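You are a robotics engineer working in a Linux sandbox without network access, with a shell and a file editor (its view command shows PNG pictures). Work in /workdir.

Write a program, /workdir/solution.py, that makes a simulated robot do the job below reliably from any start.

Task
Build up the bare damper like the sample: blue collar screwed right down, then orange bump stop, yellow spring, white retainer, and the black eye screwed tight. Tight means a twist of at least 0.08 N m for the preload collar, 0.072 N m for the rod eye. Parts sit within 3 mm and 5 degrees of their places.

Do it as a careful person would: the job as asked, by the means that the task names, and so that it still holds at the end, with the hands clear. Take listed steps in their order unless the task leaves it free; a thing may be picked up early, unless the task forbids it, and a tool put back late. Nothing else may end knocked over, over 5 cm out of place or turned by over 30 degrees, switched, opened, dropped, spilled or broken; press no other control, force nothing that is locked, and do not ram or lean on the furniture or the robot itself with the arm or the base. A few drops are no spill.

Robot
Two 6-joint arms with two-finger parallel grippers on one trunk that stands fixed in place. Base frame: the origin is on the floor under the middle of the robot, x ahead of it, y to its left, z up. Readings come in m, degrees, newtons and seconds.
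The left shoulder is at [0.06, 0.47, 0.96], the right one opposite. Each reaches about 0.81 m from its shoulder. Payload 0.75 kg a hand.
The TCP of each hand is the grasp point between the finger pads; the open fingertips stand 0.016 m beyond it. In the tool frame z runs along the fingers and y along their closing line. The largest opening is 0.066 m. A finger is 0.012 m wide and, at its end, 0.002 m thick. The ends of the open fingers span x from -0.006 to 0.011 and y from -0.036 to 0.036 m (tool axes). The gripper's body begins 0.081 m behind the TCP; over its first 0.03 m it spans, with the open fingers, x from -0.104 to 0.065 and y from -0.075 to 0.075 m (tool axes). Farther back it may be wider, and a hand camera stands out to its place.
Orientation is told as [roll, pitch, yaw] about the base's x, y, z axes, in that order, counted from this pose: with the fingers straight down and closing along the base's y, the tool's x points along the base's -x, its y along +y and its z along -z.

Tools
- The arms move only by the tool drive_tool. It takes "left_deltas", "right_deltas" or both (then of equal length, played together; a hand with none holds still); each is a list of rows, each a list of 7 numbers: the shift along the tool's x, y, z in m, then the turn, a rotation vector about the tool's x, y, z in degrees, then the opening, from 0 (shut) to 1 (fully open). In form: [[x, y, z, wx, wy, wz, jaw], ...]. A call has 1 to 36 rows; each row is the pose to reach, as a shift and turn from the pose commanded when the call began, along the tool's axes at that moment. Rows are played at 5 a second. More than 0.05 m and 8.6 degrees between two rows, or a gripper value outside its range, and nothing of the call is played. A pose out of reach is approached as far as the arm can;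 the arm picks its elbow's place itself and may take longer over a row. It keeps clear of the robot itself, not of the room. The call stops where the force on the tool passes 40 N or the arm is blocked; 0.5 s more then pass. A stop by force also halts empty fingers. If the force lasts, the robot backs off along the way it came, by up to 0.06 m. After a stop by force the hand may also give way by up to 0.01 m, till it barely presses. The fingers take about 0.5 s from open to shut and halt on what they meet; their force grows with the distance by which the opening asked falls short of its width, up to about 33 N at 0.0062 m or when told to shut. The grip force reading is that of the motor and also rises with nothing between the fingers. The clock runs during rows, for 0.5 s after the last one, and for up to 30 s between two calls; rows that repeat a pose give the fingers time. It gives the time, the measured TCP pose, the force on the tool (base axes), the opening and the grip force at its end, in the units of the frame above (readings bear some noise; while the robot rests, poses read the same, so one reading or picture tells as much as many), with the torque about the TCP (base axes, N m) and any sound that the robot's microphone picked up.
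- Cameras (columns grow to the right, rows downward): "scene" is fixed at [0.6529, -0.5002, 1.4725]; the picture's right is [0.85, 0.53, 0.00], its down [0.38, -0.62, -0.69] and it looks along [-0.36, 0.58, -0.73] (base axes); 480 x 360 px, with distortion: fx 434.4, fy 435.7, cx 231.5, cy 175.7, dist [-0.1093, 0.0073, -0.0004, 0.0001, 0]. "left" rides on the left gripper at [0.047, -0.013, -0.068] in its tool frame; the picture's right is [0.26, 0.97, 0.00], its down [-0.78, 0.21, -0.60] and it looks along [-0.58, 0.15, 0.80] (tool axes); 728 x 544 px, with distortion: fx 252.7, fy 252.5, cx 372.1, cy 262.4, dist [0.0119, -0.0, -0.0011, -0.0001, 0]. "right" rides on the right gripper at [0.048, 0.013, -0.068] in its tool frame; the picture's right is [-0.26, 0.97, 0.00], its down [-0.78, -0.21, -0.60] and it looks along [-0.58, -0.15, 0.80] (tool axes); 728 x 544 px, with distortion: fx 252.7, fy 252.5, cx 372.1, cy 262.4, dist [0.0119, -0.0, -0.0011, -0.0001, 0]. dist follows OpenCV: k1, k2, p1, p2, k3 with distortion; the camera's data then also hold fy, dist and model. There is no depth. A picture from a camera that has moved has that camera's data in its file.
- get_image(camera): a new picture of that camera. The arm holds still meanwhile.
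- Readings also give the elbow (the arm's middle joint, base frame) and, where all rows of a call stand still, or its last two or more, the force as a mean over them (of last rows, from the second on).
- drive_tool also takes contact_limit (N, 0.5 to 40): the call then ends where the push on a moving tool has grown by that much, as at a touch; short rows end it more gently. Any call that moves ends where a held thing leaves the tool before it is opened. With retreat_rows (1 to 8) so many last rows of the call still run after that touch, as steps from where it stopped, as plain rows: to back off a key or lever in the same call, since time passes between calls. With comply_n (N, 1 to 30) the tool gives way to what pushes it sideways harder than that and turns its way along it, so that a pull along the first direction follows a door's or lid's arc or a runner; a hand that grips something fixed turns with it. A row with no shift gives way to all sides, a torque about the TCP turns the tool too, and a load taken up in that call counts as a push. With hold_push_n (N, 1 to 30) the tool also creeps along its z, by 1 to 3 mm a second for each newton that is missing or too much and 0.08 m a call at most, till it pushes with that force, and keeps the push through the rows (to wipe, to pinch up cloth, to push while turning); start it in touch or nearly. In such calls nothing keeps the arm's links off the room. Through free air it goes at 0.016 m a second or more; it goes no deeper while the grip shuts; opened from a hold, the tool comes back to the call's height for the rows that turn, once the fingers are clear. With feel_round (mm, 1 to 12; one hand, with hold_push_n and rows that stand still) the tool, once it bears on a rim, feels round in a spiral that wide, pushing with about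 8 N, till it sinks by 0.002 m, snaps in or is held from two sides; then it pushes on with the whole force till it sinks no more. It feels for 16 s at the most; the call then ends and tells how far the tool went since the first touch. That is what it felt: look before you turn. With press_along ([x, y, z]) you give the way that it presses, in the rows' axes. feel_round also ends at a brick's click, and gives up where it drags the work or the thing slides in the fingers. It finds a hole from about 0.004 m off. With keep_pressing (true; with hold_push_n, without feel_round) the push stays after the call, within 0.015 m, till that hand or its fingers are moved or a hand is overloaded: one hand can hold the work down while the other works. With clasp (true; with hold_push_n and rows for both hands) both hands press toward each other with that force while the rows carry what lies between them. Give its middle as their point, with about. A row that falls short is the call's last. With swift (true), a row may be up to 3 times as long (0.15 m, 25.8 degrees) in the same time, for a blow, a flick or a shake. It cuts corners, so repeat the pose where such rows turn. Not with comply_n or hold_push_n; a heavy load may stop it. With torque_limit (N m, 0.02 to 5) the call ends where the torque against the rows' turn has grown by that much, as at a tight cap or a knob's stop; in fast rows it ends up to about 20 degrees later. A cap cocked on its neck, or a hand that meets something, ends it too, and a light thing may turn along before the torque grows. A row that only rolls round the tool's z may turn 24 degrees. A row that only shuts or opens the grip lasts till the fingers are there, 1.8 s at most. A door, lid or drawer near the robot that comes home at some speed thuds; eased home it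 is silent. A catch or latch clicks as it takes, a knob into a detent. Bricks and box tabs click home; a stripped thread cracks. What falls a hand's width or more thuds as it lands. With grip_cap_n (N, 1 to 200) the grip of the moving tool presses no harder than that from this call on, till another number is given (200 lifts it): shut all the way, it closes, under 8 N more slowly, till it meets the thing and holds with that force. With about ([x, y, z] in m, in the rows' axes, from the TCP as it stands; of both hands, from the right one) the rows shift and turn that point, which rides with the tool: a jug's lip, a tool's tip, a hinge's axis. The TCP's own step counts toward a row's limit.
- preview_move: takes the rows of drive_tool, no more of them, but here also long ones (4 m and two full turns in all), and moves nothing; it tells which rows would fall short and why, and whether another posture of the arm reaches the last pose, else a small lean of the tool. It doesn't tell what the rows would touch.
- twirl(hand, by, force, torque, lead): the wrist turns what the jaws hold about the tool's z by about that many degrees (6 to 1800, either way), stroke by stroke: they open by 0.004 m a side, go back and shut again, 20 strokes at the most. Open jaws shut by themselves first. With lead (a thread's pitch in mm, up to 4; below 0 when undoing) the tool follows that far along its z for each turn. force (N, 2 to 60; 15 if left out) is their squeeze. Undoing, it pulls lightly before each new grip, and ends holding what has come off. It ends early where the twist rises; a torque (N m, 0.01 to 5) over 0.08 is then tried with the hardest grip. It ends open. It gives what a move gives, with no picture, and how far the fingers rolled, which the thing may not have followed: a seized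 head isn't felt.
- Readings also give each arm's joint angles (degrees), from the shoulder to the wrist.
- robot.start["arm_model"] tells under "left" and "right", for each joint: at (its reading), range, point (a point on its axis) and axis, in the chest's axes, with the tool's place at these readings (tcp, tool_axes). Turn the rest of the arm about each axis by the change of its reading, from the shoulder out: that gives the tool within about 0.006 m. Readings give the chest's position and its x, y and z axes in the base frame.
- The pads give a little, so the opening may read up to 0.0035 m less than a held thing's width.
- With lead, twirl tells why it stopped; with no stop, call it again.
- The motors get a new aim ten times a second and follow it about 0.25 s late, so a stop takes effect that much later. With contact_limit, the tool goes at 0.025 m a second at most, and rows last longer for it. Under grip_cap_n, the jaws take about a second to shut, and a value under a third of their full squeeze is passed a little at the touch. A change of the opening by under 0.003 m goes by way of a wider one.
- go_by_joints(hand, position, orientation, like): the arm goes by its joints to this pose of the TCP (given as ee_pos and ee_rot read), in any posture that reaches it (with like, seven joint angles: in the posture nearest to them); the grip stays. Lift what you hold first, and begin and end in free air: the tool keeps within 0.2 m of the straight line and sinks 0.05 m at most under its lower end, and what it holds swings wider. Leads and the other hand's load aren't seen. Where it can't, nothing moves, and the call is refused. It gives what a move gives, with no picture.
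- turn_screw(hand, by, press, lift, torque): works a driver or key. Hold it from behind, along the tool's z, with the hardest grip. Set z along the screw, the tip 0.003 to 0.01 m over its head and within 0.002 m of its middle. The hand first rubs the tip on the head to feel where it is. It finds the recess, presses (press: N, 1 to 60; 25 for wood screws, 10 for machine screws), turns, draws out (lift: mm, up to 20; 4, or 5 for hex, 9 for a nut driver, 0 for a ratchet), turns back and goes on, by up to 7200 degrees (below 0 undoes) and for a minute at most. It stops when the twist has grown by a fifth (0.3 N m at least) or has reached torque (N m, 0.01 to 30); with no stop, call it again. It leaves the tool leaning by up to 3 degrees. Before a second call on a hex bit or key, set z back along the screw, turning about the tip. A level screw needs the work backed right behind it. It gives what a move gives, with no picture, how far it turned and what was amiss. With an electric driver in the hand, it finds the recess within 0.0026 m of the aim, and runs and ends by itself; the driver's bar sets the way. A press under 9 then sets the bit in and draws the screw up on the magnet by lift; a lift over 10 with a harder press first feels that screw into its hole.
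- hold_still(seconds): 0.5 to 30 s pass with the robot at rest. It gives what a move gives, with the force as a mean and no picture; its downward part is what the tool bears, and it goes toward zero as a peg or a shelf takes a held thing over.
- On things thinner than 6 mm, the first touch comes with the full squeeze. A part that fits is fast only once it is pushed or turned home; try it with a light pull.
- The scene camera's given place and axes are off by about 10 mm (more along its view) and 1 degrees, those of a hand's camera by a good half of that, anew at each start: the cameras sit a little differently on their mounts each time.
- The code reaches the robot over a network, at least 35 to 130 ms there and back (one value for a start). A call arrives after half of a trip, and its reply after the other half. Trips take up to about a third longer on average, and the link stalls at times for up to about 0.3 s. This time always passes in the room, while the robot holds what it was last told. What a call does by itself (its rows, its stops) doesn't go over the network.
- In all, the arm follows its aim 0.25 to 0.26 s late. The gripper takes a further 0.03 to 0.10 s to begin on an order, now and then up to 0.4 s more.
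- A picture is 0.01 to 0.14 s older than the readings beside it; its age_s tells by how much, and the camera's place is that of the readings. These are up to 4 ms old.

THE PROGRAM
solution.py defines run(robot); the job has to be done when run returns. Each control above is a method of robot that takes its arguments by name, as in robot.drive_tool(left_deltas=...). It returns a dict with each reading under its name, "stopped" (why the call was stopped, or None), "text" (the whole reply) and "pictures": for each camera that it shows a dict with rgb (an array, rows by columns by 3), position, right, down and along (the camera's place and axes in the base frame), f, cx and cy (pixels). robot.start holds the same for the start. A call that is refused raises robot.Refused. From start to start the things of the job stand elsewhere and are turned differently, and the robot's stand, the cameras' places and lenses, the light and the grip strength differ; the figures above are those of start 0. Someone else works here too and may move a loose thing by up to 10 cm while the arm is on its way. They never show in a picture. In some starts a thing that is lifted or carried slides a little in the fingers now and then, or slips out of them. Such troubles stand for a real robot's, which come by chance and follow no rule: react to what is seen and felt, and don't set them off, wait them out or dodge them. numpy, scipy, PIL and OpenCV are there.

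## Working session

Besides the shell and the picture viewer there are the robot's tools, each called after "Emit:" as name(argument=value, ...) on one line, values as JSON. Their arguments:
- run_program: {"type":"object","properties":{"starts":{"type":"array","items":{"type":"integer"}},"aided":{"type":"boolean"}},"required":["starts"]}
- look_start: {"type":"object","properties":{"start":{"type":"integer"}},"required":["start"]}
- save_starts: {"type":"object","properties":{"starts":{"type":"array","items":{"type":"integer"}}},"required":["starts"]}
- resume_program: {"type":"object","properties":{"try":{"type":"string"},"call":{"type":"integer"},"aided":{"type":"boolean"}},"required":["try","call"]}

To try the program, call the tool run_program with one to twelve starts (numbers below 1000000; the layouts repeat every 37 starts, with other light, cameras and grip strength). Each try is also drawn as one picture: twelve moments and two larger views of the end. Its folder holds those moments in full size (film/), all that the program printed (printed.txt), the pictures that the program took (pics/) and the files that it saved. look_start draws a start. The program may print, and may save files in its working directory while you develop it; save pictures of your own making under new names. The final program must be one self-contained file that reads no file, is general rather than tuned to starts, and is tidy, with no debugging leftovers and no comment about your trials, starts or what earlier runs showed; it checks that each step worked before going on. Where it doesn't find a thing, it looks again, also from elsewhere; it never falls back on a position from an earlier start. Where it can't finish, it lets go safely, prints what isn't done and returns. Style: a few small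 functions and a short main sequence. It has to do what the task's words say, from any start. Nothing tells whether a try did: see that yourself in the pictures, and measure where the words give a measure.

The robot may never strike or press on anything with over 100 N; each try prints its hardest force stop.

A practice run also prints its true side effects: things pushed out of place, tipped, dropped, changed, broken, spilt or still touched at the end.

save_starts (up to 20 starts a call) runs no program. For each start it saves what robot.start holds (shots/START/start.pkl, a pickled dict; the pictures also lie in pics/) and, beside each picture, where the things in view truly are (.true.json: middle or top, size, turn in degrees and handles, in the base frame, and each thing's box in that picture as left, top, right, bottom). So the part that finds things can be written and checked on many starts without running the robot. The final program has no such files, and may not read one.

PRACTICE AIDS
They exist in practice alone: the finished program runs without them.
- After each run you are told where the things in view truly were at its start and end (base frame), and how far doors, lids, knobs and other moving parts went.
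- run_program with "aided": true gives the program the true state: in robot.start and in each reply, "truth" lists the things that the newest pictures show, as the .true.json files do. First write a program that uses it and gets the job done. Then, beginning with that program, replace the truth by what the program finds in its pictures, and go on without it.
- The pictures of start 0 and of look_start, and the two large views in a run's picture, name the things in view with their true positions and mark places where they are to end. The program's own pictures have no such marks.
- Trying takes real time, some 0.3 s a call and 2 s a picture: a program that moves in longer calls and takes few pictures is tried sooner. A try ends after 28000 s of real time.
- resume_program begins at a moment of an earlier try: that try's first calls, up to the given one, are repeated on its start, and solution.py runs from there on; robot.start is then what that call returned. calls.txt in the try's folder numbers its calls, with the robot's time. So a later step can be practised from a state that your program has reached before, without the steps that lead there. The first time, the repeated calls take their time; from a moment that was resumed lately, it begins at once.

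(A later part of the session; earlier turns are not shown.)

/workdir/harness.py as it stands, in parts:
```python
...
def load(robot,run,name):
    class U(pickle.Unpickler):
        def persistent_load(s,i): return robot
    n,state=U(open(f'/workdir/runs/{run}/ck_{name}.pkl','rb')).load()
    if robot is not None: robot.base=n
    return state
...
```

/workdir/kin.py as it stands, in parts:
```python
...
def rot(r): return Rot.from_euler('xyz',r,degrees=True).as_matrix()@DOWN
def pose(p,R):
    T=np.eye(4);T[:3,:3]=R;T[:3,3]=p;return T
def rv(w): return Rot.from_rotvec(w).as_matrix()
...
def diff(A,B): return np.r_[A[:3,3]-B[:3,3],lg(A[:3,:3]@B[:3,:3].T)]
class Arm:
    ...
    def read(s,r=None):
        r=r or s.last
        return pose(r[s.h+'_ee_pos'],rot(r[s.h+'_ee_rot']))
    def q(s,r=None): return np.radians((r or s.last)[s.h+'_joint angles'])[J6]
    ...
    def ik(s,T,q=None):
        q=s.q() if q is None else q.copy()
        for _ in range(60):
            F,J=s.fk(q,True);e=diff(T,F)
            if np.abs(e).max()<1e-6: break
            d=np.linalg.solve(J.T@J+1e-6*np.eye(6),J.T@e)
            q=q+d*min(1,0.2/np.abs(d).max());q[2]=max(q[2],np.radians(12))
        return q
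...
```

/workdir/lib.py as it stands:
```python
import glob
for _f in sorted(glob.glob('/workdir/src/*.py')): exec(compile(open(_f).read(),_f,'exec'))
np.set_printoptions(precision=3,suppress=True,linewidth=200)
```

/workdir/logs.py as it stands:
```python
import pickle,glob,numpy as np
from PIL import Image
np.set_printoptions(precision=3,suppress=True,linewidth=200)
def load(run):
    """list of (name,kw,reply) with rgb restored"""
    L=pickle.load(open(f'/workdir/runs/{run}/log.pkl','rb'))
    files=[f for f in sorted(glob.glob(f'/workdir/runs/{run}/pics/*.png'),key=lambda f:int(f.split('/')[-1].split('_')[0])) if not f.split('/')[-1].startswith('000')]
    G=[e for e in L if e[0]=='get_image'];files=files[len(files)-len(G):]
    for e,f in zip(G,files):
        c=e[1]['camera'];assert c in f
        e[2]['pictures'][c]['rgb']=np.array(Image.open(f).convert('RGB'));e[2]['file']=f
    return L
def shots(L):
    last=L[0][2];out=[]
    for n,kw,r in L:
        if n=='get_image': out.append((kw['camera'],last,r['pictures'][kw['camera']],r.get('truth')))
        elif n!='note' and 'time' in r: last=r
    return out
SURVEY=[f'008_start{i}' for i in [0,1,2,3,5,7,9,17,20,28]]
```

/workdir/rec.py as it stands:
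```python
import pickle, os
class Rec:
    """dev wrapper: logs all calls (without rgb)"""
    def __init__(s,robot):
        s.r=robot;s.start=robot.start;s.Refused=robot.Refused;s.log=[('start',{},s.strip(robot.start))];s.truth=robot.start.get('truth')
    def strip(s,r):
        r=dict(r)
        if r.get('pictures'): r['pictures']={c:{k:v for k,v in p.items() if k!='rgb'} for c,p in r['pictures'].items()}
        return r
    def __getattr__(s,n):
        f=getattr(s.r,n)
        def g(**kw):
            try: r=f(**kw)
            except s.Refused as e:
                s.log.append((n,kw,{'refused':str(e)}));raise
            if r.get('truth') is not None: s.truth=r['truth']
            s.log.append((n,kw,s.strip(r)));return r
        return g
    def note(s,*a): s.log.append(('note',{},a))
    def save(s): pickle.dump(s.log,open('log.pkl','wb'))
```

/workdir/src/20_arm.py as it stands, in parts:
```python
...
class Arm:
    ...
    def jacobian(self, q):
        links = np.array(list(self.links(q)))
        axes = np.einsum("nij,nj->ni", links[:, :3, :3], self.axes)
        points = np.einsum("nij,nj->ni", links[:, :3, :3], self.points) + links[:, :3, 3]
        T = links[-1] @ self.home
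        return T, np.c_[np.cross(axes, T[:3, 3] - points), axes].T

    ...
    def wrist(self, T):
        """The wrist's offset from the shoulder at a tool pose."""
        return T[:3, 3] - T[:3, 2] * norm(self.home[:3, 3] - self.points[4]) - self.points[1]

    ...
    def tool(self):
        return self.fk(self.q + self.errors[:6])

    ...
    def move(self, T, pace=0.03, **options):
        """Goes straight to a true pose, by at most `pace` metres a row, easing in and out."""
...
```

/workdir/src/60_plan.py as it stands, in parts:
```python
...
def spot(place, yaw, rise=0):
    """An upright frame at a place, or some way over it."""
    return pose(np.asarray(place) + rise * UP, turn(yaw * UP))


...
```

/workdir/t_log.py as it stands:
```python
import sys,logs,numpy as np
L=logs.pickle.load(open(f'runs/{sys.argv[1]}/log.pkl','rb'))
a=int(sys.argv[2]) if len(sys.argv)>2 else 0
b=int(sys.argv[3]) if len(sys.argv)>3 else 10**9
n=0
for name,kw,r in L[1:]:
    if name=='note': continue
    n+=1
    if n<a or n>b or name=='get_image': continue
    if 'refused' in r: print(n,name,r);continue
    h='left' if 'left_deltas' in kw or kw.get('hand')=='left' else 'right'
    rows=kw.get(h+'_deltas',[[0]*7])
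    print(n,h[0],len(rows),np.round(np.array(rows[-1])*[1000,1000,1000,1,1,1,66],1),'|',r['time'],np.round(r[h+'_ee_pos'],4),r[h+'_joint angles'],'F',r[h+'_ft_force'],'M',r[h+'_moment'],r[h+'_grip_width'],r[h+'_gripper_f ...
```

View /workdir/view/m.png

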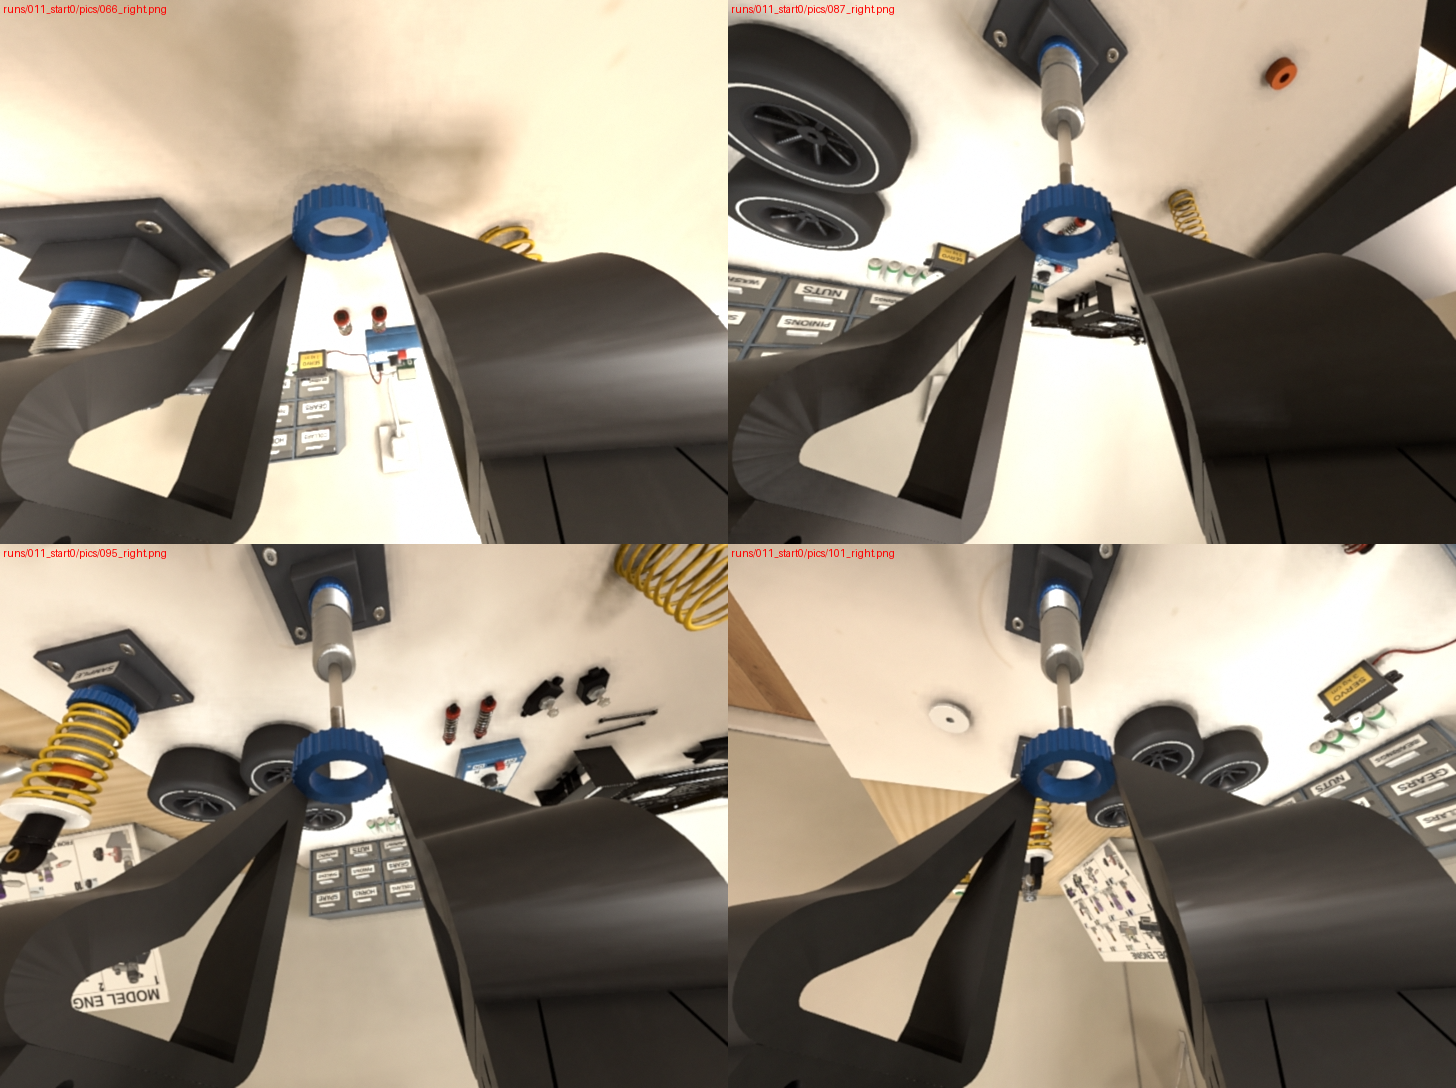

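```bash
cd /workdir; tail -2 runs/011_start0/calls.txt; cat >> harness.py <<'E'
_drive=Arm.drive
def drive(s,aims,*a,**k):
    q0,a0=s.q.copy(),s.aim.copy()
    r=_drive(s,aims,*a,**k)
    if isinstance(s.robot,Rec): s.robot.note('drive',s.name,a0,np.array(aims),q0,s.q.copy(),s.bias.copy())
    return r
Arm.drive=drive
E
cat > solution.py <<'E'
import sys
sys.path.insert(0,'/workdir')
from harness import *
@wrap
def run(robot):
    b,arm,lean,yaws,held=load(robot,'011_start0','hover')
    D=np.degrees
    t=time.time()
    T=spot(b.foot,yaws[11],ROD[2]+0.05)@inv(held)
    arm.move(T)
    def show(l): print(l,'lag',D(arm.aim-arm.q).round(2),'dq',D(arm.q-q0).round(2),'p',((arm.tool[:3,3]-T[:3,3])*1000).round(1))
    q0=arm.q.copy()
    for i in range(6):
        show('hold');arm.drive([arm.aim],learn=False)
    for sg in (1,-1,1):
      for i in range(9):
        a=arm.aim+sg*deg([0.08,0.25,0.15,0,0,0])
        arm.drive([a]*2,learn=False);show(sg)
      for i in range(2):
        arm.drive([arm.aim]*3,learn=False);show('hold')
    print(time.time()-t)
E
```

```text
80 141.3 s drive_tool
81 141.4 s get_image
```

Emit:
resume_program(try="011_start0", call=81)

```text
start 0: the program ran to its end; ended at 184 s after 40 calls; force stops 0; side effects: dp collar is still touched; picture: runs/012_start0/film.png
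truly, at the start (base frame, m): bump stop middle [0.316, 0.022, 0.756], turned -69.0 degrees; coil spring middle [0.354, 0.153, 0.787], turned -109.0 degrees; spring retainer middle [0.524, -0.143, 0.754], turned -100.0 degrees; preload collar middle [0.384, 0.054, 0.754], turned -77.0 degrees; rod eye middle [0.415, -0.05, 0.765], turned 19.0 degrees; wheel nut middle [0.442, 0.216, 0.78], turned -75.0 degrees; wheel nut middle [0.41, 0.247, 0.78], turned -25.0 degrees; hub carrier middle [0.445, 0.216, 0.766], turned -75.0 degrees; hub carrier middle [0.411, 0.25, 0.766], turned -25.0 degrees; model shock absorber middle [0.482, 0.178, 0.757], turned -45.0 degrees; model shock absorber middle [0.507, 0.153, 0.757], turned -45.0 degrees; shock absorber rod middle [0.5, 0.196, 0.757], slid to -0.0 (shut 0.0, open 0.011); tester switch middle [0.516, 0.247, 0.78], slid to 0.0 (shut 0.0, open 0.01); shock absorber rod middle [0.525, 0.171, 0.757], slid to -0.0 (shut 0.0, open 0.011); tester knob middle [0.541, 0.265, 0.782], turned to 45.0 degrees (shut 0.0, open 135.0); drive shaft middle [0.402, 0.345, 0.753], turned -49.0 degrees
truly, at the end (base frame, m): bump stop middle [0.316, 0.022, 0.756], turned -69.0 degrees; coil spring middle [0.354, 0.153, 0.787], turned -109.0 degrees; spring retainer middle [0.524, -0.143, 0.754], turned -100.0 degrees; preload collar middle [0.469, -0.003, 0.923], turned -86.0 degrees; rod eye middle [0.415, -0.05, 0.765], turned 19.0 degrees; narrow model wheel middle [0.643, 0.028, 0.771], turned 5.0 degrees; model shock absorber middle [0.507, 0.153, 0.757], turned -45.0 degrees; shock absorber rod middle [0.525, 0.171, 0.757], slid to -0.0 (shut 0.0, open 0.011); model shock absorber middle [0.482, 0.178, 0.757], turned -45.0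 degrees; shock absorber rod middle [0.5, 0.196, 0.757], slid to -0.0 (shut 0.0, open 0.011); wheel nut middle [0.442, 0.216, 0.78], turned -75.0 degrees; hub carrier middle [0.445, 0.216, 0.766], turned -75.0 degrees; tester switch middle [0.516, 0.247, 0.78], slid to 0.0 (shut 0.0, open 0.01); wheel nut middle [0.41, 0.247, 0.78], turned -25.0 degrees; wide model wheel middle [0.721, -0.042, 0.776], turned -45.0 degrees; hub carrier middle [0.411, 0.25, 0.766], turned -25.0 degrees
truly, parts that move: shock absorber rod slides from 0 (shut) to 11 (open) mm: -0 at the start, -0 to -0 on the way, -0 at the end; tester switch slides from 0 (shut) to 10 (open) mm: 0 at the start, 0 to 0 on the way, 0 at the end; tester knob turns from 0 (shut) to 135 (open) degrees: 45 at the start, 45 to 45 on the way, 45 at the end
 -0.01  0.26 -0.1 ] p [ -6.2   0.5 -10.3]
hold lag [ 0.18  0.2   0.61 -0.1  -0.29 -0.03] dq [ 0.4  -0.06  0.74 -0.    0.22 -0.1 ] p [ -6.7   0.4 -10.8]
-1 lag [ 0.12 -0.07  0.49 -0.2  -0.5  -0.03] dq [ 0.37 -0.05  0.72  0.09  0.43 -0.1 ] p [ -7.1  -0.  -11.1]
-1 lag [ 0.04 -0.35  0.45 -0.2  -0.67 -0.03] dq [ 0.37 -0.02  0.6   0.09  0.61 -0.1 ] p [ -7.2  -0.1 -10.9]
-1 lag [-0.04 -0.62  0.42 -0.2  -0.65 -0.03] dq [ 0.38  0.    0.48  0.09  0.58 -0.1 ] p [ -6.9   0.3 -10.3]
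-1 lag [-0.09 -0.88  0.67 -0.19 -0.95 -0.03] dq [ 0.34  0.02  0.08  0.08  0.88 -0.1 ] p [-6.3  0.4 -8.2]
-1 lag [-0.06 -1.11  0.51 -0.51 -0.46  0.17] dq [ 0.24 -0.    0.09  0.41  0.39 -0.3 ] p [-5.2  1.4 -7.3]
-1 lag [-0.07 -1.31  0.33 -0.19 -0.51 -0.03] dq [ 0.17 -0.05  0.12  0.09  0.44 -0.1 ] p [-4.   0.1 -7.1]
-1 lag [-0.07 -1.57  0.25 -0.3  -0.3   0.07] dq [ 0.09 -0.04  0.06  0.2   0.23 -0.2 ] p [-3.1  0.4 -6.4]
-1 lag [-0.1  -1.77  0.35 -0.31 -0.77  0.17] dq [ 0.03 -0.09 -0.2   0.21  0.7  -0.3 ] p [-3.  -0.4 -4.9]
-1 lag [-0.15 -2.    0.31 -0.3  -0.57  0.17] dq [ 0.   -0.11 -0.31  0.2   0.5  -0.3 ] p [-2.   0.1 -3.6]
hold lag [-0.14 -1.95  0.31 -0.3  -0.54  0.17] dq [-0.   -0.16 -0.31  0.2   0.48 -0.3 ] p [-1.9  0.1 -3.1]
hold lag [-0.11 -1.95  0.39 -0.32 -0.57  0.17] dq [-0.03 -0.16 -0.38  0.22  0.5  -0.3 ] p [-1.6  0.1 -2.6]
1 lag [-0.01 -1.66  0.59 -0.62 -0.73  0.17] dq [-0.05 -0.2  -0.44  0.51  0.66 -0.3 ] p [-2.3  0.3 -2. ]
1 lag [ 0.08 -1.46  0.83 -0.51 -0.52  0.17] dq [-0.07 -0.15 -0.53  0.41  0.45 -0.3 ] p [-1.4  0.7 -1.6]
1 lag [ 0.15 -1.15  0.76 -0.42 -0.37  0.17] dq [-0.05 -0.21 -0.3   0.31  0.3  -0.3 ] p [-1.5  0.5 -2.3]
1 lag [ 0.22 -0.89  0.48 -0.42 -0.1   0.17] dq [-0.04 -0.22  0.12  0.32  0.03 -0.3 ] p [-2.   0.  -4.6]
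1 lag [ 0.3  -0.66  0.07 -0.42  0.15  0.17] dq [-0.04 -0.2   0.68  0.32 -0.22 -0.3 ] p [-2.8 -0.9 -8.2]
1 lag [ 0.24 -0.41  0.22 -0.3  -0.45  0.17] dq [ 0.1  -0.2   0.68  0.2   0.38 -0.3 ] p [-4.9 -1.5 -9.1]
1 lag [ 0.22 -0.16  0.38 -0.3  -0.15  0.17] dq [ 0.2  -0.2   0.68  0.2   0.08 -0.3 ] p [-5.1 -0.1 -8.6]
1 lag [ 0.16  0.08  0.34 -0.01 -0.23 -0.03] dq [ 0.33 -0.19  0.86 -0.09  0.16 -0.1 ] p [ -6.1  -0.4 -10.1]
1 lag [ 0.18  0.27  0.45 -0.4  -0.24  0.27] dq [ 0.4  -0.13  0.9   0.3   0.17 -0.4 ] p [ -7.7   0.7 -11. ]
hold lag [ 0.18  0.05  0.51 -0.3  -0.32  0.27] dq [ 0.39  0.09  0.84  0.2   0.25 -0.4 ] p [ -7.5   0.4 -13.1]
hold lag [ 0.17  0.03  0.51 -0.3  -0.31  0.27] dq [ 0.4   0.11  0.84  0.2   0.24 -0.4 ] p [ -7.6   0.5 -13.3]
62.51594281196594
```

```bash
cd /workdir; head -19 runs/012_start0/printed.txt; python t_log.py 012_start0 | cut -c1-170 | sed -n 16,32p
```

```text
hold lag [-0.14 -2.11  0.   -0.1  -0.07 -0.13] dq [0. 0. 0. 0. 0. 0.] p [-1.3  0.1 -6.2]
hold lag [-0.14 -2.08  0.02 -0.1  -0.07 -0.13] dq [-0.01 -0.03 -0.02 -0.   -0.   -0.  ] p [-1.2  0.1 -5.8]
hold lag [-0.13 -2.06  0.01 -0.1  -0.04 -0.13] dq [-0.01 -0.05 -0.01 -0.   -0.03 -0.  ] p [-1.1  0.1 -5.5]
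hold lag [-0.12 -2.07  0.1  -0.1  -0.14 -0.13] dq [-0.02 -0.04 -0.1  -0.01  0.07 -0.  ] p [-1.  -0.  -5.2]
hold lag [-0.12 -2.03  0.12 -0.1  -0.14 -0.13] dq [-0.02 -0.08 -0.12 -0.01  0.07 -0.  ] p [-1.   0.1 -4.6]
hold lag [-0.11 -2.    0.14 -0.12 -0.14 -0.13] dq [-0.03 -0.11 -0.14  0.02  0.07 -0.  ] p [-0.9  0.1 -4.2]
1 lag [-0.01 -1.7   0.27 -0.42 -0.23 -0.13] dq [-0.06 -0.16 -0.12  0.31  0.16 -0.  ] p [-1.6  0.3 -3.9]
1 lag [ 0.06 -1.41  0.21 -0.22 -0.06 -0.13] dq [-0.04 -0.2   0.1   0.12 -0.   -0.  ] p [-1.4 -0.2 -4.7]
1 lag [ 0.13 -1.18  0.37 -0.22 -0.14  0.07] dq [-0.04 -0.18  0.08  0.12  0.08 -0.2 ] p [-1.6 -0.3 -4.9]
1 lag [ 0.15 -0.91  0.53 -0.21 -0.35 -0.03] dq [ 0.03 -0.2   0.07  0.11  0.28 -0.1 ] p [-2.5 -0.4 -4.9]
1 lag [ 0.13 -0.65  0.66 -0.21 -0.37 -0.03] dq [ 0.12 -0.21  0.1   0.11  0.3  -0.1 ] p [-3.4  0.2 -5. ]
1 lag [ 0.22 -0.41  0.78 -0.51 -0.5   0.27] dq [ 0.12 -0.2   0.13  0.41  0.43 -0.4 ] p [-4.4  0.4 -5.5]
1 lag [ 0.18 -0.19  0.91 -0.11 -0.5   0.07] dq [ 0.24 -0.17  0.14  0.01  0.43 -0.2 ] p [-4.4  0.4 -5.9]
1 lag [ 0.23  0.08  0.73 -0.32 -0.34  0.07] dq [ 0.26 -0.19  0.47  0.22  0.27 -0.2 ] p [-5.6  0.5 -7.7]
1 lag [ 0.2   0.22  0.79 -0.12 -0.32 -0.03] dq [ 0.38 -0.08  0.56  0.02  0.26 -0.1 ] p [-6.2  0.7 -9.5]
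hold lag [ 0.2   0.16  0.76 -0.09 -0.33 -0.03] dq [ 0.37 -0.02  0.59 -0.01  0.26 -0.1 ] p [ -6.2   0.5 -10.3]
hold lag [ 0.18  0.2   0.61 -0.1  -0.29 -0.03] dq [ 0.4  -0.06  0.74 -0.    0.22 -0.1 ] p [ -6.7   0.4 -10.8]
-1 lag [ 0.12 -0.07  0.49 -0.2  -0.5  -0.03] dq [ 0.37 -0.05  0.72  0.09  0.43 -0.1 ] p [ -7.1  -0.  -11.1]
-1 lag [ 0.04 -0.35  0.45 -0.2  -0.67 -0.03] dq [ 0.37 -0.02  0.6   0.09  0.61 -0.1 ] p [ -7.2  -0.1 -10.9]
16 r 2 [ 2.1  0.8  3.1 -0.   0.4 -0.1  0. ] | 158.0 [ 0.47  -0.004  0.945] [48.0, 40.1, 0.0, 54.5, 2.1, 61.1, -2.4] F [3.0, 2.9, 4.6] M [-0.21, 0.25, 0.03] 0.0331 33.0  
17 r 3 [ 0.  0.  0. -0. -0. -0.  0.] | 159.2 [ 0.47  -0.004  0.945] [48.1, 40.1, 0.0, 54.5, 2.1, 61.1, -2.4] F [2.9, 1.8, 4.8] M [-0.16, 0.22, 0.03] 0.0331 32.9  
18 r 3 [ 0.  0.  0. -0. -0. -0.  0.] | 160.4 [ 0.469 -0.005  0.944] [48.1, 40.1, 0.0, 54.6, 2.1, 61.0, -2.4] F [1.5, 1.4, 2.6] M [-0.15, 0.18, 0.04] 0.0331 32.6  
19 r 2 [-2.1 -0.8 -3.1  0.  -0.4  0.1  0. ] | 161.4 [ 0.469 -0.005  0.944] [48.1, 40.2, 0.0, 54.6, 2.2, 61.2, -2.4] F [-3.0, -4.0, 1.0] M [-0.09, 0.02, -0.01] 0.0331 33.7
20 r 2 [-2.1 -0.8 -3.1  0.  -0.4  0.1  0. ] | 162.4 [ 0.469 -0.005  0.944] [48.1, 40.2, 0.0, 54.5, 2.2, 61.4, -2.4] F [-3.8, -2.9, -0.1] M [-0.1, 0.06, 0.0] 0.0331 33.0  
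21 r 2 [-2.1 -0.8 -3.1  0.  -0.4  0.1  0. ] | 163.4 [ 0.469 -0.005  0.945] [48.1, 40.2, 0.0, 54.4, 2.2, 61.4, -2.4] F [-5.3, -6.2, -1.4] M [-0.08, 0.16, -0.03] 0.0331 32.
22 r 2 [-2.1 -0.8 -3.1  0.  -0.4  0.1  0. ] | 164.4 [ 0.47  -0.005  0.947] [48.1, 40.2, 0.0, 54.0, 2.2, 61.7, -2.4] F [-6.0, -7.2, -2.2] M [0.02, 0.02, 0.01] 0.0331 32.9 
23 r 2 [-2.1 -0.8 -3.1  0.  -0.4  0.1  0. ] | 165.4 [ 0.471 -0.004  0.948] [47.9, 40.2, 0.0, 54.0, 2.5, 61.2, -2.6] F [1.8, 2.6, 0.0] M [-0.05, 0.0, -0.01] 0.0331 33.5  
24 r 2 [-2.1 -0.8 -3.2  0.  -0.4  0.1  0. ] | 166.5 [ 0.472 -0.005  0.948] [47.9, 40.2, 0.0, 54.0, 2.2, 61.2, -2.4] F [4.0, 5.2, 0.2] M [-0.09, 0.11, 0.06] 0.0331 32.6  
25 r 2 [-2.1 -0.8 -3.2  0.  -0.4  0.1  0. ] | 167.5 [ 0.473 -0.005  0.949] [47.8, 40.1, 0.0, 53.9, 2.3, 61.0, -2.5] F [6.6, 8.1, 1.4] M [-0.23, 0.15, 0.0] 0.0331 32.9  
26 r 2 [-2.1 -0.8 -3.2  0.  -0.4  0.1  0. ] | 168.5 [ 0.473 -0.005  0.95 ] [47.7, 40.1, 0.0, 53.7, 2.3, 61.5, -2.6] F [-4.9, -3.5, -4.9] M [0.13, -0.19, -0.01] 0.0331 33.
27 r 2 [-2.1 -0.8 -3.2  0.  -0.4  0.1  0. ] | 169.5 [ 0.474 -0.005  0.951] [47.7, 40.1, 0.0, 53.6, 2.3, 61.3, -2.6] F [4.5, 6.3, -2.1] M [-0.17, 0.14, 0.0] 0.0331 32.9  
28 r 3 [ 0.  0. -0. -0.  0. -0.  0.] | 170.7 [ 0.474 -0.005  0.952] [47.7, 40.0, 0.0, 53.6, 2.3, 61.3, -2.6] F [4.9, 5.5, -1.5] M [-0.19, 0.14, -0.02] 0.0331 32.7  
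29 r 3 [ 0.  0. -0. -0.  0. -0.  0.] | 171.9 [ 0.474 -0.005  0.952] [47.6, 40.0, 0.0, 53.5, 2.3, 61.3, -2.6] F [3.3, 3.5, -1.6] M [-0.12, 0.07, 0.0] 0.0331 33.1  
30 r 2 [ 2.1  0.8  3.1 -0.   0.4 -0.1  0. ] | 172.9 [ 0.474 -0.005  0.953] [47.6, 40.0, 0.0, 53.5, 2.6, 61.5, -2.6] F [-5.1, -5.7, -4.4] M [0.18, -0.2, 0.0] 0.0331 32.9  
31 r 2 [ 2.1  0.8  3.1 -0.   0.4 -0.1  0. ] | 173.9 [ 0.475 -0.004  0.953] [47.6, 40.0, 0.0, 53.4, 2.5, 61.3, -2.6] F [10.0, 11.1, 2.8] M [-0.17, 0.22, 0.04] 0.0331 33.0 
32 r 2 [ 2.1  0.8  3.1 -0.   0.4 -0.1  0. ] | 174.9 [ 0.475 -0.005  0.953] [47.6, 40.0, 0.0, 53.6, 2.4, 61.1, -2.6] F [9.6, 9.9, 3.4] M [-0.13, 0.2, 0.01] 0.0331 32.6  
```

```bash
cd /workdir; cat > t_tau.py <<'E'
from harness import *
import logs
b,arm,lean,yaws,held=load(None,'011_start0','hover')
L=pickle.load(open('runs/012_start0/log.pkl','rb'))
rows=[]
for i,(n,kw,r) in enumerate(L):
    if n=='note' and r[0]=='drive':
        rep=L[i-1][2];_,h,a0,aims,q0,q,bias=r
        T,J=arm.jacobian(q)
        F=np.array(rep.get(h+'_mean force',rep[h+'_ft_force']));M=np.array(rep[h+'_moment'])
        tau=-J.T@np.r_[F,M]
        rows.append(np.r_[np.degrees(aims[-1]-q),tau,np.degrees(q-q0)])
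R=np.array(rows)
np.set_printoptions(precision=2)
for r in R: print(r[:6],r[6:12],r[12:])
E
python t_tau.py; python - <<'E'
import pickle
L=pickle.load(open('/workdir/runs/012_start0/log.pkl','rb'))
print(L[5][2]['text'])
E
```

```text
[-0.14 -2.11  0.   -0.1  -0.07 -0.13] [-0.13 -1.84 -0.08 -0.    0.84 -0.02] [ -7.1  -14.94  21.89  22.9  -20.41 -63.8 ]
[-0.14 -2.08  0.02 -0.1  -0.07 -0.13] [-0.23 -1.93  0.01  0.    0.96  0.01] [-0.01 -0.03 -0.02 -0.   -0.   -0.  ]
[-0.13 -2.06  0.01 -0.1  -0.04 -0.13] [-0.41 -1.72  0.22 -0.07  1.05 -0.  ] [-0.01 -0.03  0.01 -0.   -0.03 -0.  ]
[-0.12 -2.07  0.1  -0.1  -0.14 -0.13] [-0.51 -1.88  0.13 -0.08  1.03  0.02] [-0.01  0.01 -0.09 -0.    0.1   0.  ]
[-0.12 -2.03  0.12 -0.1  -0.14 -0.13] [-0.25 -1.57  0.34 -0.07  1.09 -0.03] [ 0.01 -0.04 -0.02  0.    0.   -0.  ]
[-0.11 -2.    0.14 -0.12 -0.14 -0.13] [-0.21 -1.6   0.32 -0.05  1.08  0.  ] [-0.01 -0.03 -0.02  0.02 -0.   -0.  ]
[-0.1  -1.94  0.08 -0.12 -0.17 -0.13] [-0.19 -1.57  0.41 -0.02  1.13  0.02] [-0.01 -0.06  0.06 -0.    0.03  0.  ]
[-0.01 -1.7   0.27 -0.42 -0.23 -0.13] [-0.06 -1.91 -1.23  0.02 -0.2  -0.02] [-0.01  0.01 -0.04  0.3   0.06 -0.  ]
[ 0.06 -1.41  0.21 -0.22 -0.06 -0.13] [ 0.42  1.48  4.07  0.02  2.98 -0.  ] [ 0.01 -0.04  0.22 -0.2  -0.17  0.  ]
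[ 0.13 -1.18  0.37 -0.22 -0.14  0.07] [ 0.   -0.57 -0.01 -0.04  0.32 -0.04] [ 0.01  0.02 -0.01  0.    0.08 -0.2 ]
[ 0.15 -0.91  0.53 -0.21 -0.35 -0.03] [ 0.24 -0.86 -1.49  0.06 -0.9   0.  ] [ 0.06 -0.02 -0.01 -0.01  0.2   0.1 ]
[ 0.13 -0.65  0.66 -0.21 -0.37 -0.03] [ 0.14  0.71  0.7  -0.02  0.31 -0.02] [ 0.1  -0.01  0.02 -0.    0.02  0.  ]
[ 0.22 -0.41  0.78 -0.51 -0.5   0.27] [-0.33  2.62  2.99 -0.1   1.48  0.01] [-0.    0.01  0.03  0.3   0.13 -0.3 ]
[ 0.18 -0.19  0.91 -0.11 -0.5   0.07] [-0.07  1.19  0.55 -0.05 -0.07  0.02] [ 0.12  0.02  0.01 -0.4   0.    0.2 ]
[ 0.23  0.08  0.73 -0.32 -0.34  0.07] [0.14 1.93 2.01 0.05 0.92 0.04] [ 0.02 -0.01  0.33  0.21 -0.16  0.  ]
[ 0.2   0.22  0.79 -0.12 -0.32 -0.03] [ 0.18  2.59  2.29 -0.02  0.81 -0.  ] [ 0.12  0.11  0.09 -0.2  -0.01  0.1 ]
[ 0.2   0.16  0.76 -0.09 -0.33 -0.03] [ 0.43  2.17  1.89  0.04  0.66 -0.  ] [-0.    0.05  0.03 -0.03  0.01  0.  ]
[ 0.18  0.2   0.61 -0.1  -0.29 -0.03] [0.34 2.08 1.66 0.05 0.51 0.02] [ 0.03 -0.04  0.15  0.01 -0.04  0.  ]
[ 0.12 -0.07  0.49 -0.2  -0.5  -0.03] [ 0.25  0.46 -0.73  0.12 -0.91  0.01] [-0.02  0.02 -0.03  0.09  0.21  0.  ]
[ 0.04 -0.35  0.45 -0.2  -0.67 -0.03] [-0.58 -0.25 -1.12 -0.13 -0.98  0.  ] [-0.    0.03 -0.12 -0.    0.17 -0.  ]
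[-0.04 -0.62  0.42 -0.2  -0.65 -0.03] [ 0.1  -1.16 -2.38 -0.02 -1.77 -0.06] [ 0.    0.02 -0.12  0.   -0.02 -0.  ]
[-0.09 -0.88  0.67 -0.19 -0.95 -0.03] [ 0.15 -1.49 -2.75  0.05 -1.88 -0.  ] [-0.03  0.01 -0.4  -0.01  0.3   0.  ]
[-0.06 -1.11  0.51 -0.51 -0.46  0.17] [-0.22  0.    0.6  -0.04  0.53  0.  ] [-0.11 -0.02  0.01  0.33 -0.49 -0.2 ]
[-0.07 -1.31  0.33 -0.19 -0.51 -0.03] [-0.34  0.06  1.26 -0.11  1.06  0.04] [-0.07 -0.05  0.03 -0.32  0.04  0.2 ]
[-0.07 -1.57  0.25 -0.3  -0.3   0.07] [-0.28  0.72  2.38 -0.07  1.74  0.01] [-0.08  0.   -0.06  0.11 -0.21 -0.1 ]
[-0.1  -1.77  0.35 -0.31 -0.77  0.17] [-0.82 -2.88 -2.84 -0.13 -1.26  0.02] [-0.06 -0.05 -0.25  0.01  0.47 -0.1 ]
[-0.15 -2.    0.31 -0.3  -0.57  0.17] [-0.52 -1.46  0.51 -0.14  0.99 -0.  ] [-0.03 -0.02 -0.11 -0.01 -0.2   0.  ]
[-0.14 -1.95  0.31 -0.3  -0.54  0.17] [-0.11 -1.07  0.65 -0.02  0.95 -0.02] [-0.01 -0.04  0.   -0.   -0.02 -0.  ]
[-0.11 -1.95  0.39 -0.32 -0.57  0.17] [-0.16 -1.    0.69 -0.02  1.    0.01] [-0.03 -0.   -0.08  0.02  0.02 -0.  ]
[-0.01 -1.66  0.59 -0.62 -0.73  0.17] [-0.01 -2.52 -2.94  0.08 -1.49  0.02] [-0.02 -0.04 -0.05  0.29  0.17 -0.  ]
[ 0.08 -1.46  0.83 -0.51 -0.52  0.17] [ 0.01  1.57  3.76 -0.09  2.66  0.01] [-0.01  0.05 -0.09 -0.1  -0.21 -0.  ]
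[ 0.15 -1.15  0.76 -0.42 -0.37  0.17] [ 0.35  1.99  3.82 -0.02  2.55 -0.02] [ 0.02 -0.05  0.22 -0.1  -0.15  0.  ]
[ 0.22 -0.89  0.48 -0.42 -0.1   0.17] [-0.15  1.77  2.56 -0.08  1.63 -0.02] [ 0.01 -0.01  0.43  0.   -0.27  0.  ]
[ 0.3  -0.66  0.07 -0.42  0.15  0.17] [0.41 0.18 1.25 0.1  1.12 0.01] [ 0.    0.02  0.56  0.   -0.25 -0.  ]
[ 0.24 -0.41  0.22 -0.3  -0.45  0.17] [ 0.11 -1.97 -3.84  0.01 -2.56 -0.03] [ 0.14  0.    0.   -0.12  0.6   0.  ]
[ 0.22 -0.16  0.38 -0.3  -0.15  0.17] [ 0.54  1.29  2.15  0.05  1.29 -0.04] [ 0.1 -0.  -0.  -0.  -0.3 -0. ]
[ 0.16  0.08  0.34 -0.01 -0.23 -0.03] [-0.02  0.43  0.05 -0.04 -0.03 -0.  ] [ 0.14  0.01  0.19 -0.29  0.08  0.2 ]
[ 0.18  0.27  0.45 -0.4  -0.24  0.27] [ 0.14  1.53  0.29 -0.03 -0.37 -0.06] [ 0.06  0.06  0.04  0.39  0.01 -0.3 ]
[ 0.18  0.05  0.51 -0.3  -0.32  0.27] [ 0.09 -0.2  -1.74  0.01 -1.37  0.  ] [-0.    0.22 -0.06 -0.1   0.08 -0.  ]
[ 0.17  0.03  0.51 -0.3  -0.31  0.27] [ 0.04 -0.26 -1.74  0.03 -1.38  0.  ] [ 0.01  0.02  0.    0.   -0.01 -0.  ]
time: 145.7
left_ee_pos: [0.2463, 0.374, 1.0543]
left_ee_rot: [-4.8, 0.5, 2.5]
left_ft_force: [0.1, -0.7, -0.2]
left_mean force: [0.93, -0.41, -0.19]
left_moment: [-0.02, -0.02, 0.01]
left_grip_width: 0.0659
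left_gripper_force: 0.0
left_joint angles: [23.0, -29.6, 0.0, 119.1, 4.5, 89.0, 25.4]
left_elbow: [-0.0284, 0.5081, 1.2516]
right_ee_pos: [0.475, -0.005, 0.9494]
right_ee_rot: [1.3, -25.3, 49.0]
right_ft_force: [3.5, 5.4, -3.7]
right_mean force: [3.57, 5.06, -3.22]
right_moment: [0.13, -0.18, -0.03]
right_grip_width: 0.0331
right_gripper_force: 33.0
right_joint angles: [47.7, 40.1, 0.0, 53.9, 2.1, 60.8, -2.3]
right_elbow: [0.2215, -0.2911, 1.1537]
right joints allow a turn about the tool's z of: [170.0, -170.0]
chest position: [-0.0002, 0.0003, 0.9599]
chest axes: [[1.0, 0.0, 0.0], [0.0, 1.0, 0.0], [0.0, 0.0, 1.0]]
```

```bash
cd /workdir; cat t_lag.py | head -50
```

```text
import pickle,logs
from kin import *
for run in logs.SURVEY:
    L=pickle.load(open(f'runs/{run}/log.pkl','rb'));start=L[0][2]
    for h in ['right','left']:
        A=Arm(None,h,start);prev=A.read() if h=='right' else pose([0.25,0.40,1.05],rot([0,0,0]));lag=[];sg=[];F=[]
        for e0,e in zip(L,L[1:]):
            if e[0]=='note' and e[2][1]==h:
                T=e[2][2];r=e0[2];q=A.ik(A.read(r),A.q(r));qc=A.ik(T,q);d=diff(T,prev);qb=A.ik(pose(T[:3,3]-d[:3]*.1,rv(-d[3:]*.1)@T[:3,:3]),qc)
                lag.append(np.degrees(qc-q));sg.append(np.degrees(qc-qb));prev=T;F.append(r[h+'_ft_force'])
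        lag=np.array(lag);sg=np.array(sg);o=[]
        for j in range(6):
            p=lag[sg[:,j]>.5,j];m=lag[sg[:,j]<-.5,j];o.append('%5.2f %5.2f (%.2f)'%(np.median(p) if len(p) else np.nan,np.median(m) if len(m) else np.nan,np.r_[p-p.mean() if len(p) else [],m-m.mean() if len(m) else []].std()))
        print(run[9:].ljust(3),h[0],' | '.join(o))
```

```bash
cd /workdir; cat > t_lag2.py <<'E'
import pickle,logs
from kin import *
import lib
class F: pass
al=[]
for run in logs.SURVEY:
    L=pickle.load(open(f'runs/{run}/log.pkl','rb'));start=L[0][2];f=F();f.start=start
    for h in ['right','left']:
        B=lib.Arm(f,h)
        A=Arm(None,h,start);prev=A.read() if h=='right' else pose([0.25,0.40,1.05],rot([0,0,0]))
        for e0,e in zip(L,L[1:]):
            if e[0]=='note' and e[2][1]==h:
                T=e[2][2];r=e0[2];q=A.ik(A.read(r),A.q(r));qc=A.ik(T,q);d=diff(T,prev);qb=A.ik(pose(T[:3,3]-d[:3]*.1,rv(-d[3:]*.1)@T[:3,:3]),qc)
                prev=T;B.read(r);Tt,J=B.jacobian(B.q)
                w=B.wrist(Tt);el=np.array(r[h+'_elbow'])-B.points[1]
                al.append(np.r_[logs.SURVEY.index(run),h=='left',np.degrees(qc-q),np.degrees(qc-qb),J[2],np.hypot(*w[:2]),np.hypot(*el[:2])])
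R=np.array(al)
for j in range(6):
    m=abs(R[:,8+j])>0.4
    s=np.sign(R[m,8+j]);g=R[m,14+j];y=R[m,2+j]
    for name,X in [('c',np.c_[s*0+1,s]),('g',np.c_[s*0+1,g,s,s*abs(g)])]:
        c=np.linalg.lstsq(X,y)[0];print(j,name,m.sum(),c.round(2),(y-X@c).std().round(2),g.min().round(2),g.max().round(2))
    if j in(1,2):
        for k in range(10):
          for h in (0,1):
            mm=(R[m,0]==k)&(R[m,1]==h);res=(y-X@c)[mm]
            print('    ',k,h,'+',res[s[mm]>0].round(1),'-',res[s[mm]<0].round(1))
E
python t_lag2.py
```

```text
0 c 137 [-0.    0.09] 0.17 -0.0 -0.0
0 g 137 [-0.    0.    0.09  0.  ] 0.17 -0.0 -0.0
1 c 140 [-0.14  0.63] 0.32 -0.55 -0.36
1 g 140 [ 25.63  70.93 -23.77  68.15] 0.27 -0.55 -0.36
     0 0 + [-0.1 -0.1  0.1 -0.5  0.1] - [ 0.2 -0.2]
     0 1 + [ 0.2  0.2  0.1 -0.3  0.4  0.2] - [0.]
     1 0 + [-0.1  0.1 -0.3  0.2 -0.2] - [-0.1 -0.1]
     1 1 + [-0.1  0.3  0.3  0.1 -0.4  0.4] - [0.1]
     2 0 + [ 0.   0.1 -0.2  0.2  0.3] - [ 0.  -0.2]
     2 1 + [-0.  -0.1 -0.1  0.1 -0.1 -0.2] - [-0.3]
     3 0 + [ 0.1 -0.3 -0.  -0.6  0.3] - [-0.  -0.1]
     3 1 + [ 0.1  0.2  0.2 -0.   0.8  0.4] - [0.2]
     4 0 + [0.1 0.2 0.2 0.2 0.5] - [0.1 0.2]
     4 1 + [-0.2 -0.1 -0.2 -0.1  0.3  0.1] - [-0.1]
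     5 0 + [ 0.2  0.   0.2  0.2 -0.1] - [ 0.1 -0.1]
     5 1 + [-0.2  0.3  0.3 -0.2 -0.3  0.4] - [-0.2]
     6 0 + [-0.   0.1  0.5  0.   0.2] - [0.1 0.2]
     6 1 + [-0.3 -0.1 -0.2 -0.1 -0.3 -0.3] - [-0.1]
     7 0 + [-0.1  0.3  0.  -0.1  0.5] - [0.1 0.2]
     7 1 + [-0.3  0.   0.  -0.3 -0.9 -0.5] - [-0.3]
     8 0 + [-0.1 -0.1 -0.4 -0.3 -0.6] - [-0.1 -0. ]
     8 1 + [ 0.3  0.5  0.5  0.4 -0.1 -0. ] - [0.1]
     9 0 + [0.2 0.2 0.5 0.4 0.2] - [0. 0.]
     9 1 + [-0.3 -0.4 -0.3 -0.4 -1.1 -0.6] - [-0.1]
2 c 140 [0.01 0.31] 0.5 -0.37 -0.26
2 g 140 [ 0.32  1.19 -0.54  2.71] 0.49 -0.37 -0.26
     0 0 + [0.1 0.1] - [-0.   0.2  0.   1.  -0.8]
     0 1 + [0.3] - [-0.3  0.2 -0.1  1.2 -0.3 -0.4]
     1 0 + [0.1 0.4] - [ 0.1 -0.1  0.8 -0.6 -0.1]
     1 1 + [-0.2] - [ 0.1 -0.5 -0.3  0.3  0.8 -0.8]
     2 0 + [0.1 0.1] - [-0.2  0.   0.8 -0.3 -0.8]
     2 1 + [0.2] - [-0.2  0.   0.2  0.1  0.2  0.2]
     3 0 + [-0.  -0.1] - [-0.2  0.9  0.1  1.  -0.7]
     3 1 + [0.1] - [-0.1 -0.5 -0.2  0.5 -1.3 -1. ]
     4 0 + [-0.1 -0.1] - [-0.3 -0.2  0.1 -0.1 -0.6]
     4 1 + [-0.2] - [-0.2 -0.4  0.3  0.4 -0.4 -0.6]
     5 0 + [-0.2 -0.2] - [-0.6 -0.2  0.2  0.1  0.2]
     5 1 + [0.1] - [ 0.1 -0.8 -0.4  0.7  0.1 -1.2]
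     6 0 + [-0.4 -0.1] - [-0.2 -0.  -0.5  0.3 -0.5]
     6 1 + [-0.1] - [0.3 0.1 0.6 0.7 0.7 0.5]
     7 0 + [0.5 0.1] - [ 0.2 -0.1  0.6  0.5 -1.3]
     7 1 + [0.2] - [-0.6 -0.4  0.2  0.7  1.5  0.6]
     8 0 + [0.1 0.1] - [-0.3  0.1  0.5 -0.   0.6]
     8 1 + [-0.2] - [-0.3 -0.5 -0.4  0.1  0.4 -0.1]
     9 0 + [-0.1 -0.1] - [-0.1 -0.2 -0.4 -0.7 -0.4]
     9 1 + [-0.2] - [-0.2 -0.2 -0.1  0.5  2.   0.8]
3 c 140 [-0.06  0.2 ] 0.36 -0.07 0.05
3 g 140 [-0.15 -4.78  0.42 -4.18] 0.29 -0.07 0.05
4 c 140 [-0.1   0.15] 0.33 -0.1 0.04
4 g 140 [-0.01  1.1   0.02  2.11] 0.33 -0.1 0.04
5 c 149 [0.05 0.23] 0.33 -0.0 0.0
5 g 149 [   0.04 1167.32    0.23 -136.64] 0.33 -0.0 0.0
```

```bash
cd /workdir; for d in runs/008* runs/009* runs/010* runs/011* runs/012*; do echo $d $(stat -c %y $d/solution.py | cut -c12-19) $(stat -c %y $d/log.pkl | cut -c12-19) $(stat -c %y $d/film.png | cut -c12-19) $(stat -c %y $(ls $d/pics/*|head -1) | cut -c12-19); done
```

```text
runs/008_start0 03:43:29 03:44:52 00:00:00 00:00:00
runs/008_start1 03:44:01 03:45:16 00:00:00 00:00:00
runs/008_start17 03:44:32 03:45:43 00:00:00 00:00:00
runs/008_start2 03:43:29 03:44:46 00:00:00 00:00:00
runs/008_start20 03:43:29 03:44:47 00:00:00 00:00:00
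runs/008_start28 03:43:27 03:44:49 00:00:00 00:00:00
runs/008_start3 03:44:00 03:45:15 00:00:00 00:00:00
runs/008_start5 03:44:00 03:45:15 00:00:00 00:00:00
runs/008_start7 03:43:59 03:45:11 00:00:00 00:00:00
runs/008_start9 03:44:33 03:45:37 00:00:00 00:00:00
runs/009_start0 04:14:08 04:15:38 00:00:00 00:00:00
runs/010_start0 04:18:02 04:20:05 00:00:00 00:00:00
runs/011_start0 04:22:01 04:24:45 00:00:00 00:00:00
runs/012_start0 04:26:28 04:28:36 00:00:00 00:00:00
```

```bash
cd /workdir; cat > solution.py <<'E'
import sys
sys.path.insert(0,'/workdir')
from harness import *
@wrap
def run(robot):
    b,arm,lean,yaws,held=load(robot,'011_start0','hover')
    D=np.degrees
    np.set_printoptions(precision=2)
    T=spot(b.foot,yaws[11],ROD[2]+0.05)@inv(held)
    arm.move(T)
    arm.drive([arm.aim+deg([0.1,1.1,-0.3,0,0,0])]*4,learn=False)
    q0=arm.q.copy();p0=arm.tool[:3,3]
    def go(l,rows,**k):
        arm.read(robot.drive_tool(right_deltas=rows,**k))
        print(l,D(arm.q-q0),((arm.tool[:3,3]-p0)*1000).round(1),arm.reply.get('right_mean force'),arm.reply['right_moment'])
    for i in range(6): go('tiny',[[0,0,1e-6*(-1)**i,0,0,0,0]]*3)
    for i in range(6): go('0.1',[[0,0,1e-4*(-1)**i,0,0,0,0]]*3)
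    for i in range(6): go('1',[[0,0,1e-3*(-1)**i,0,0,0,0]]*3)
    for i in range(6): go('back',[[0,0,1e-3,0,0,0,0]]+[[0]*7]*3)
    for i in range(6): go('roll',[[0,0,0,0,0,0.5*(-1)**i,0]]*3)
E
```

```text
(no output)
```

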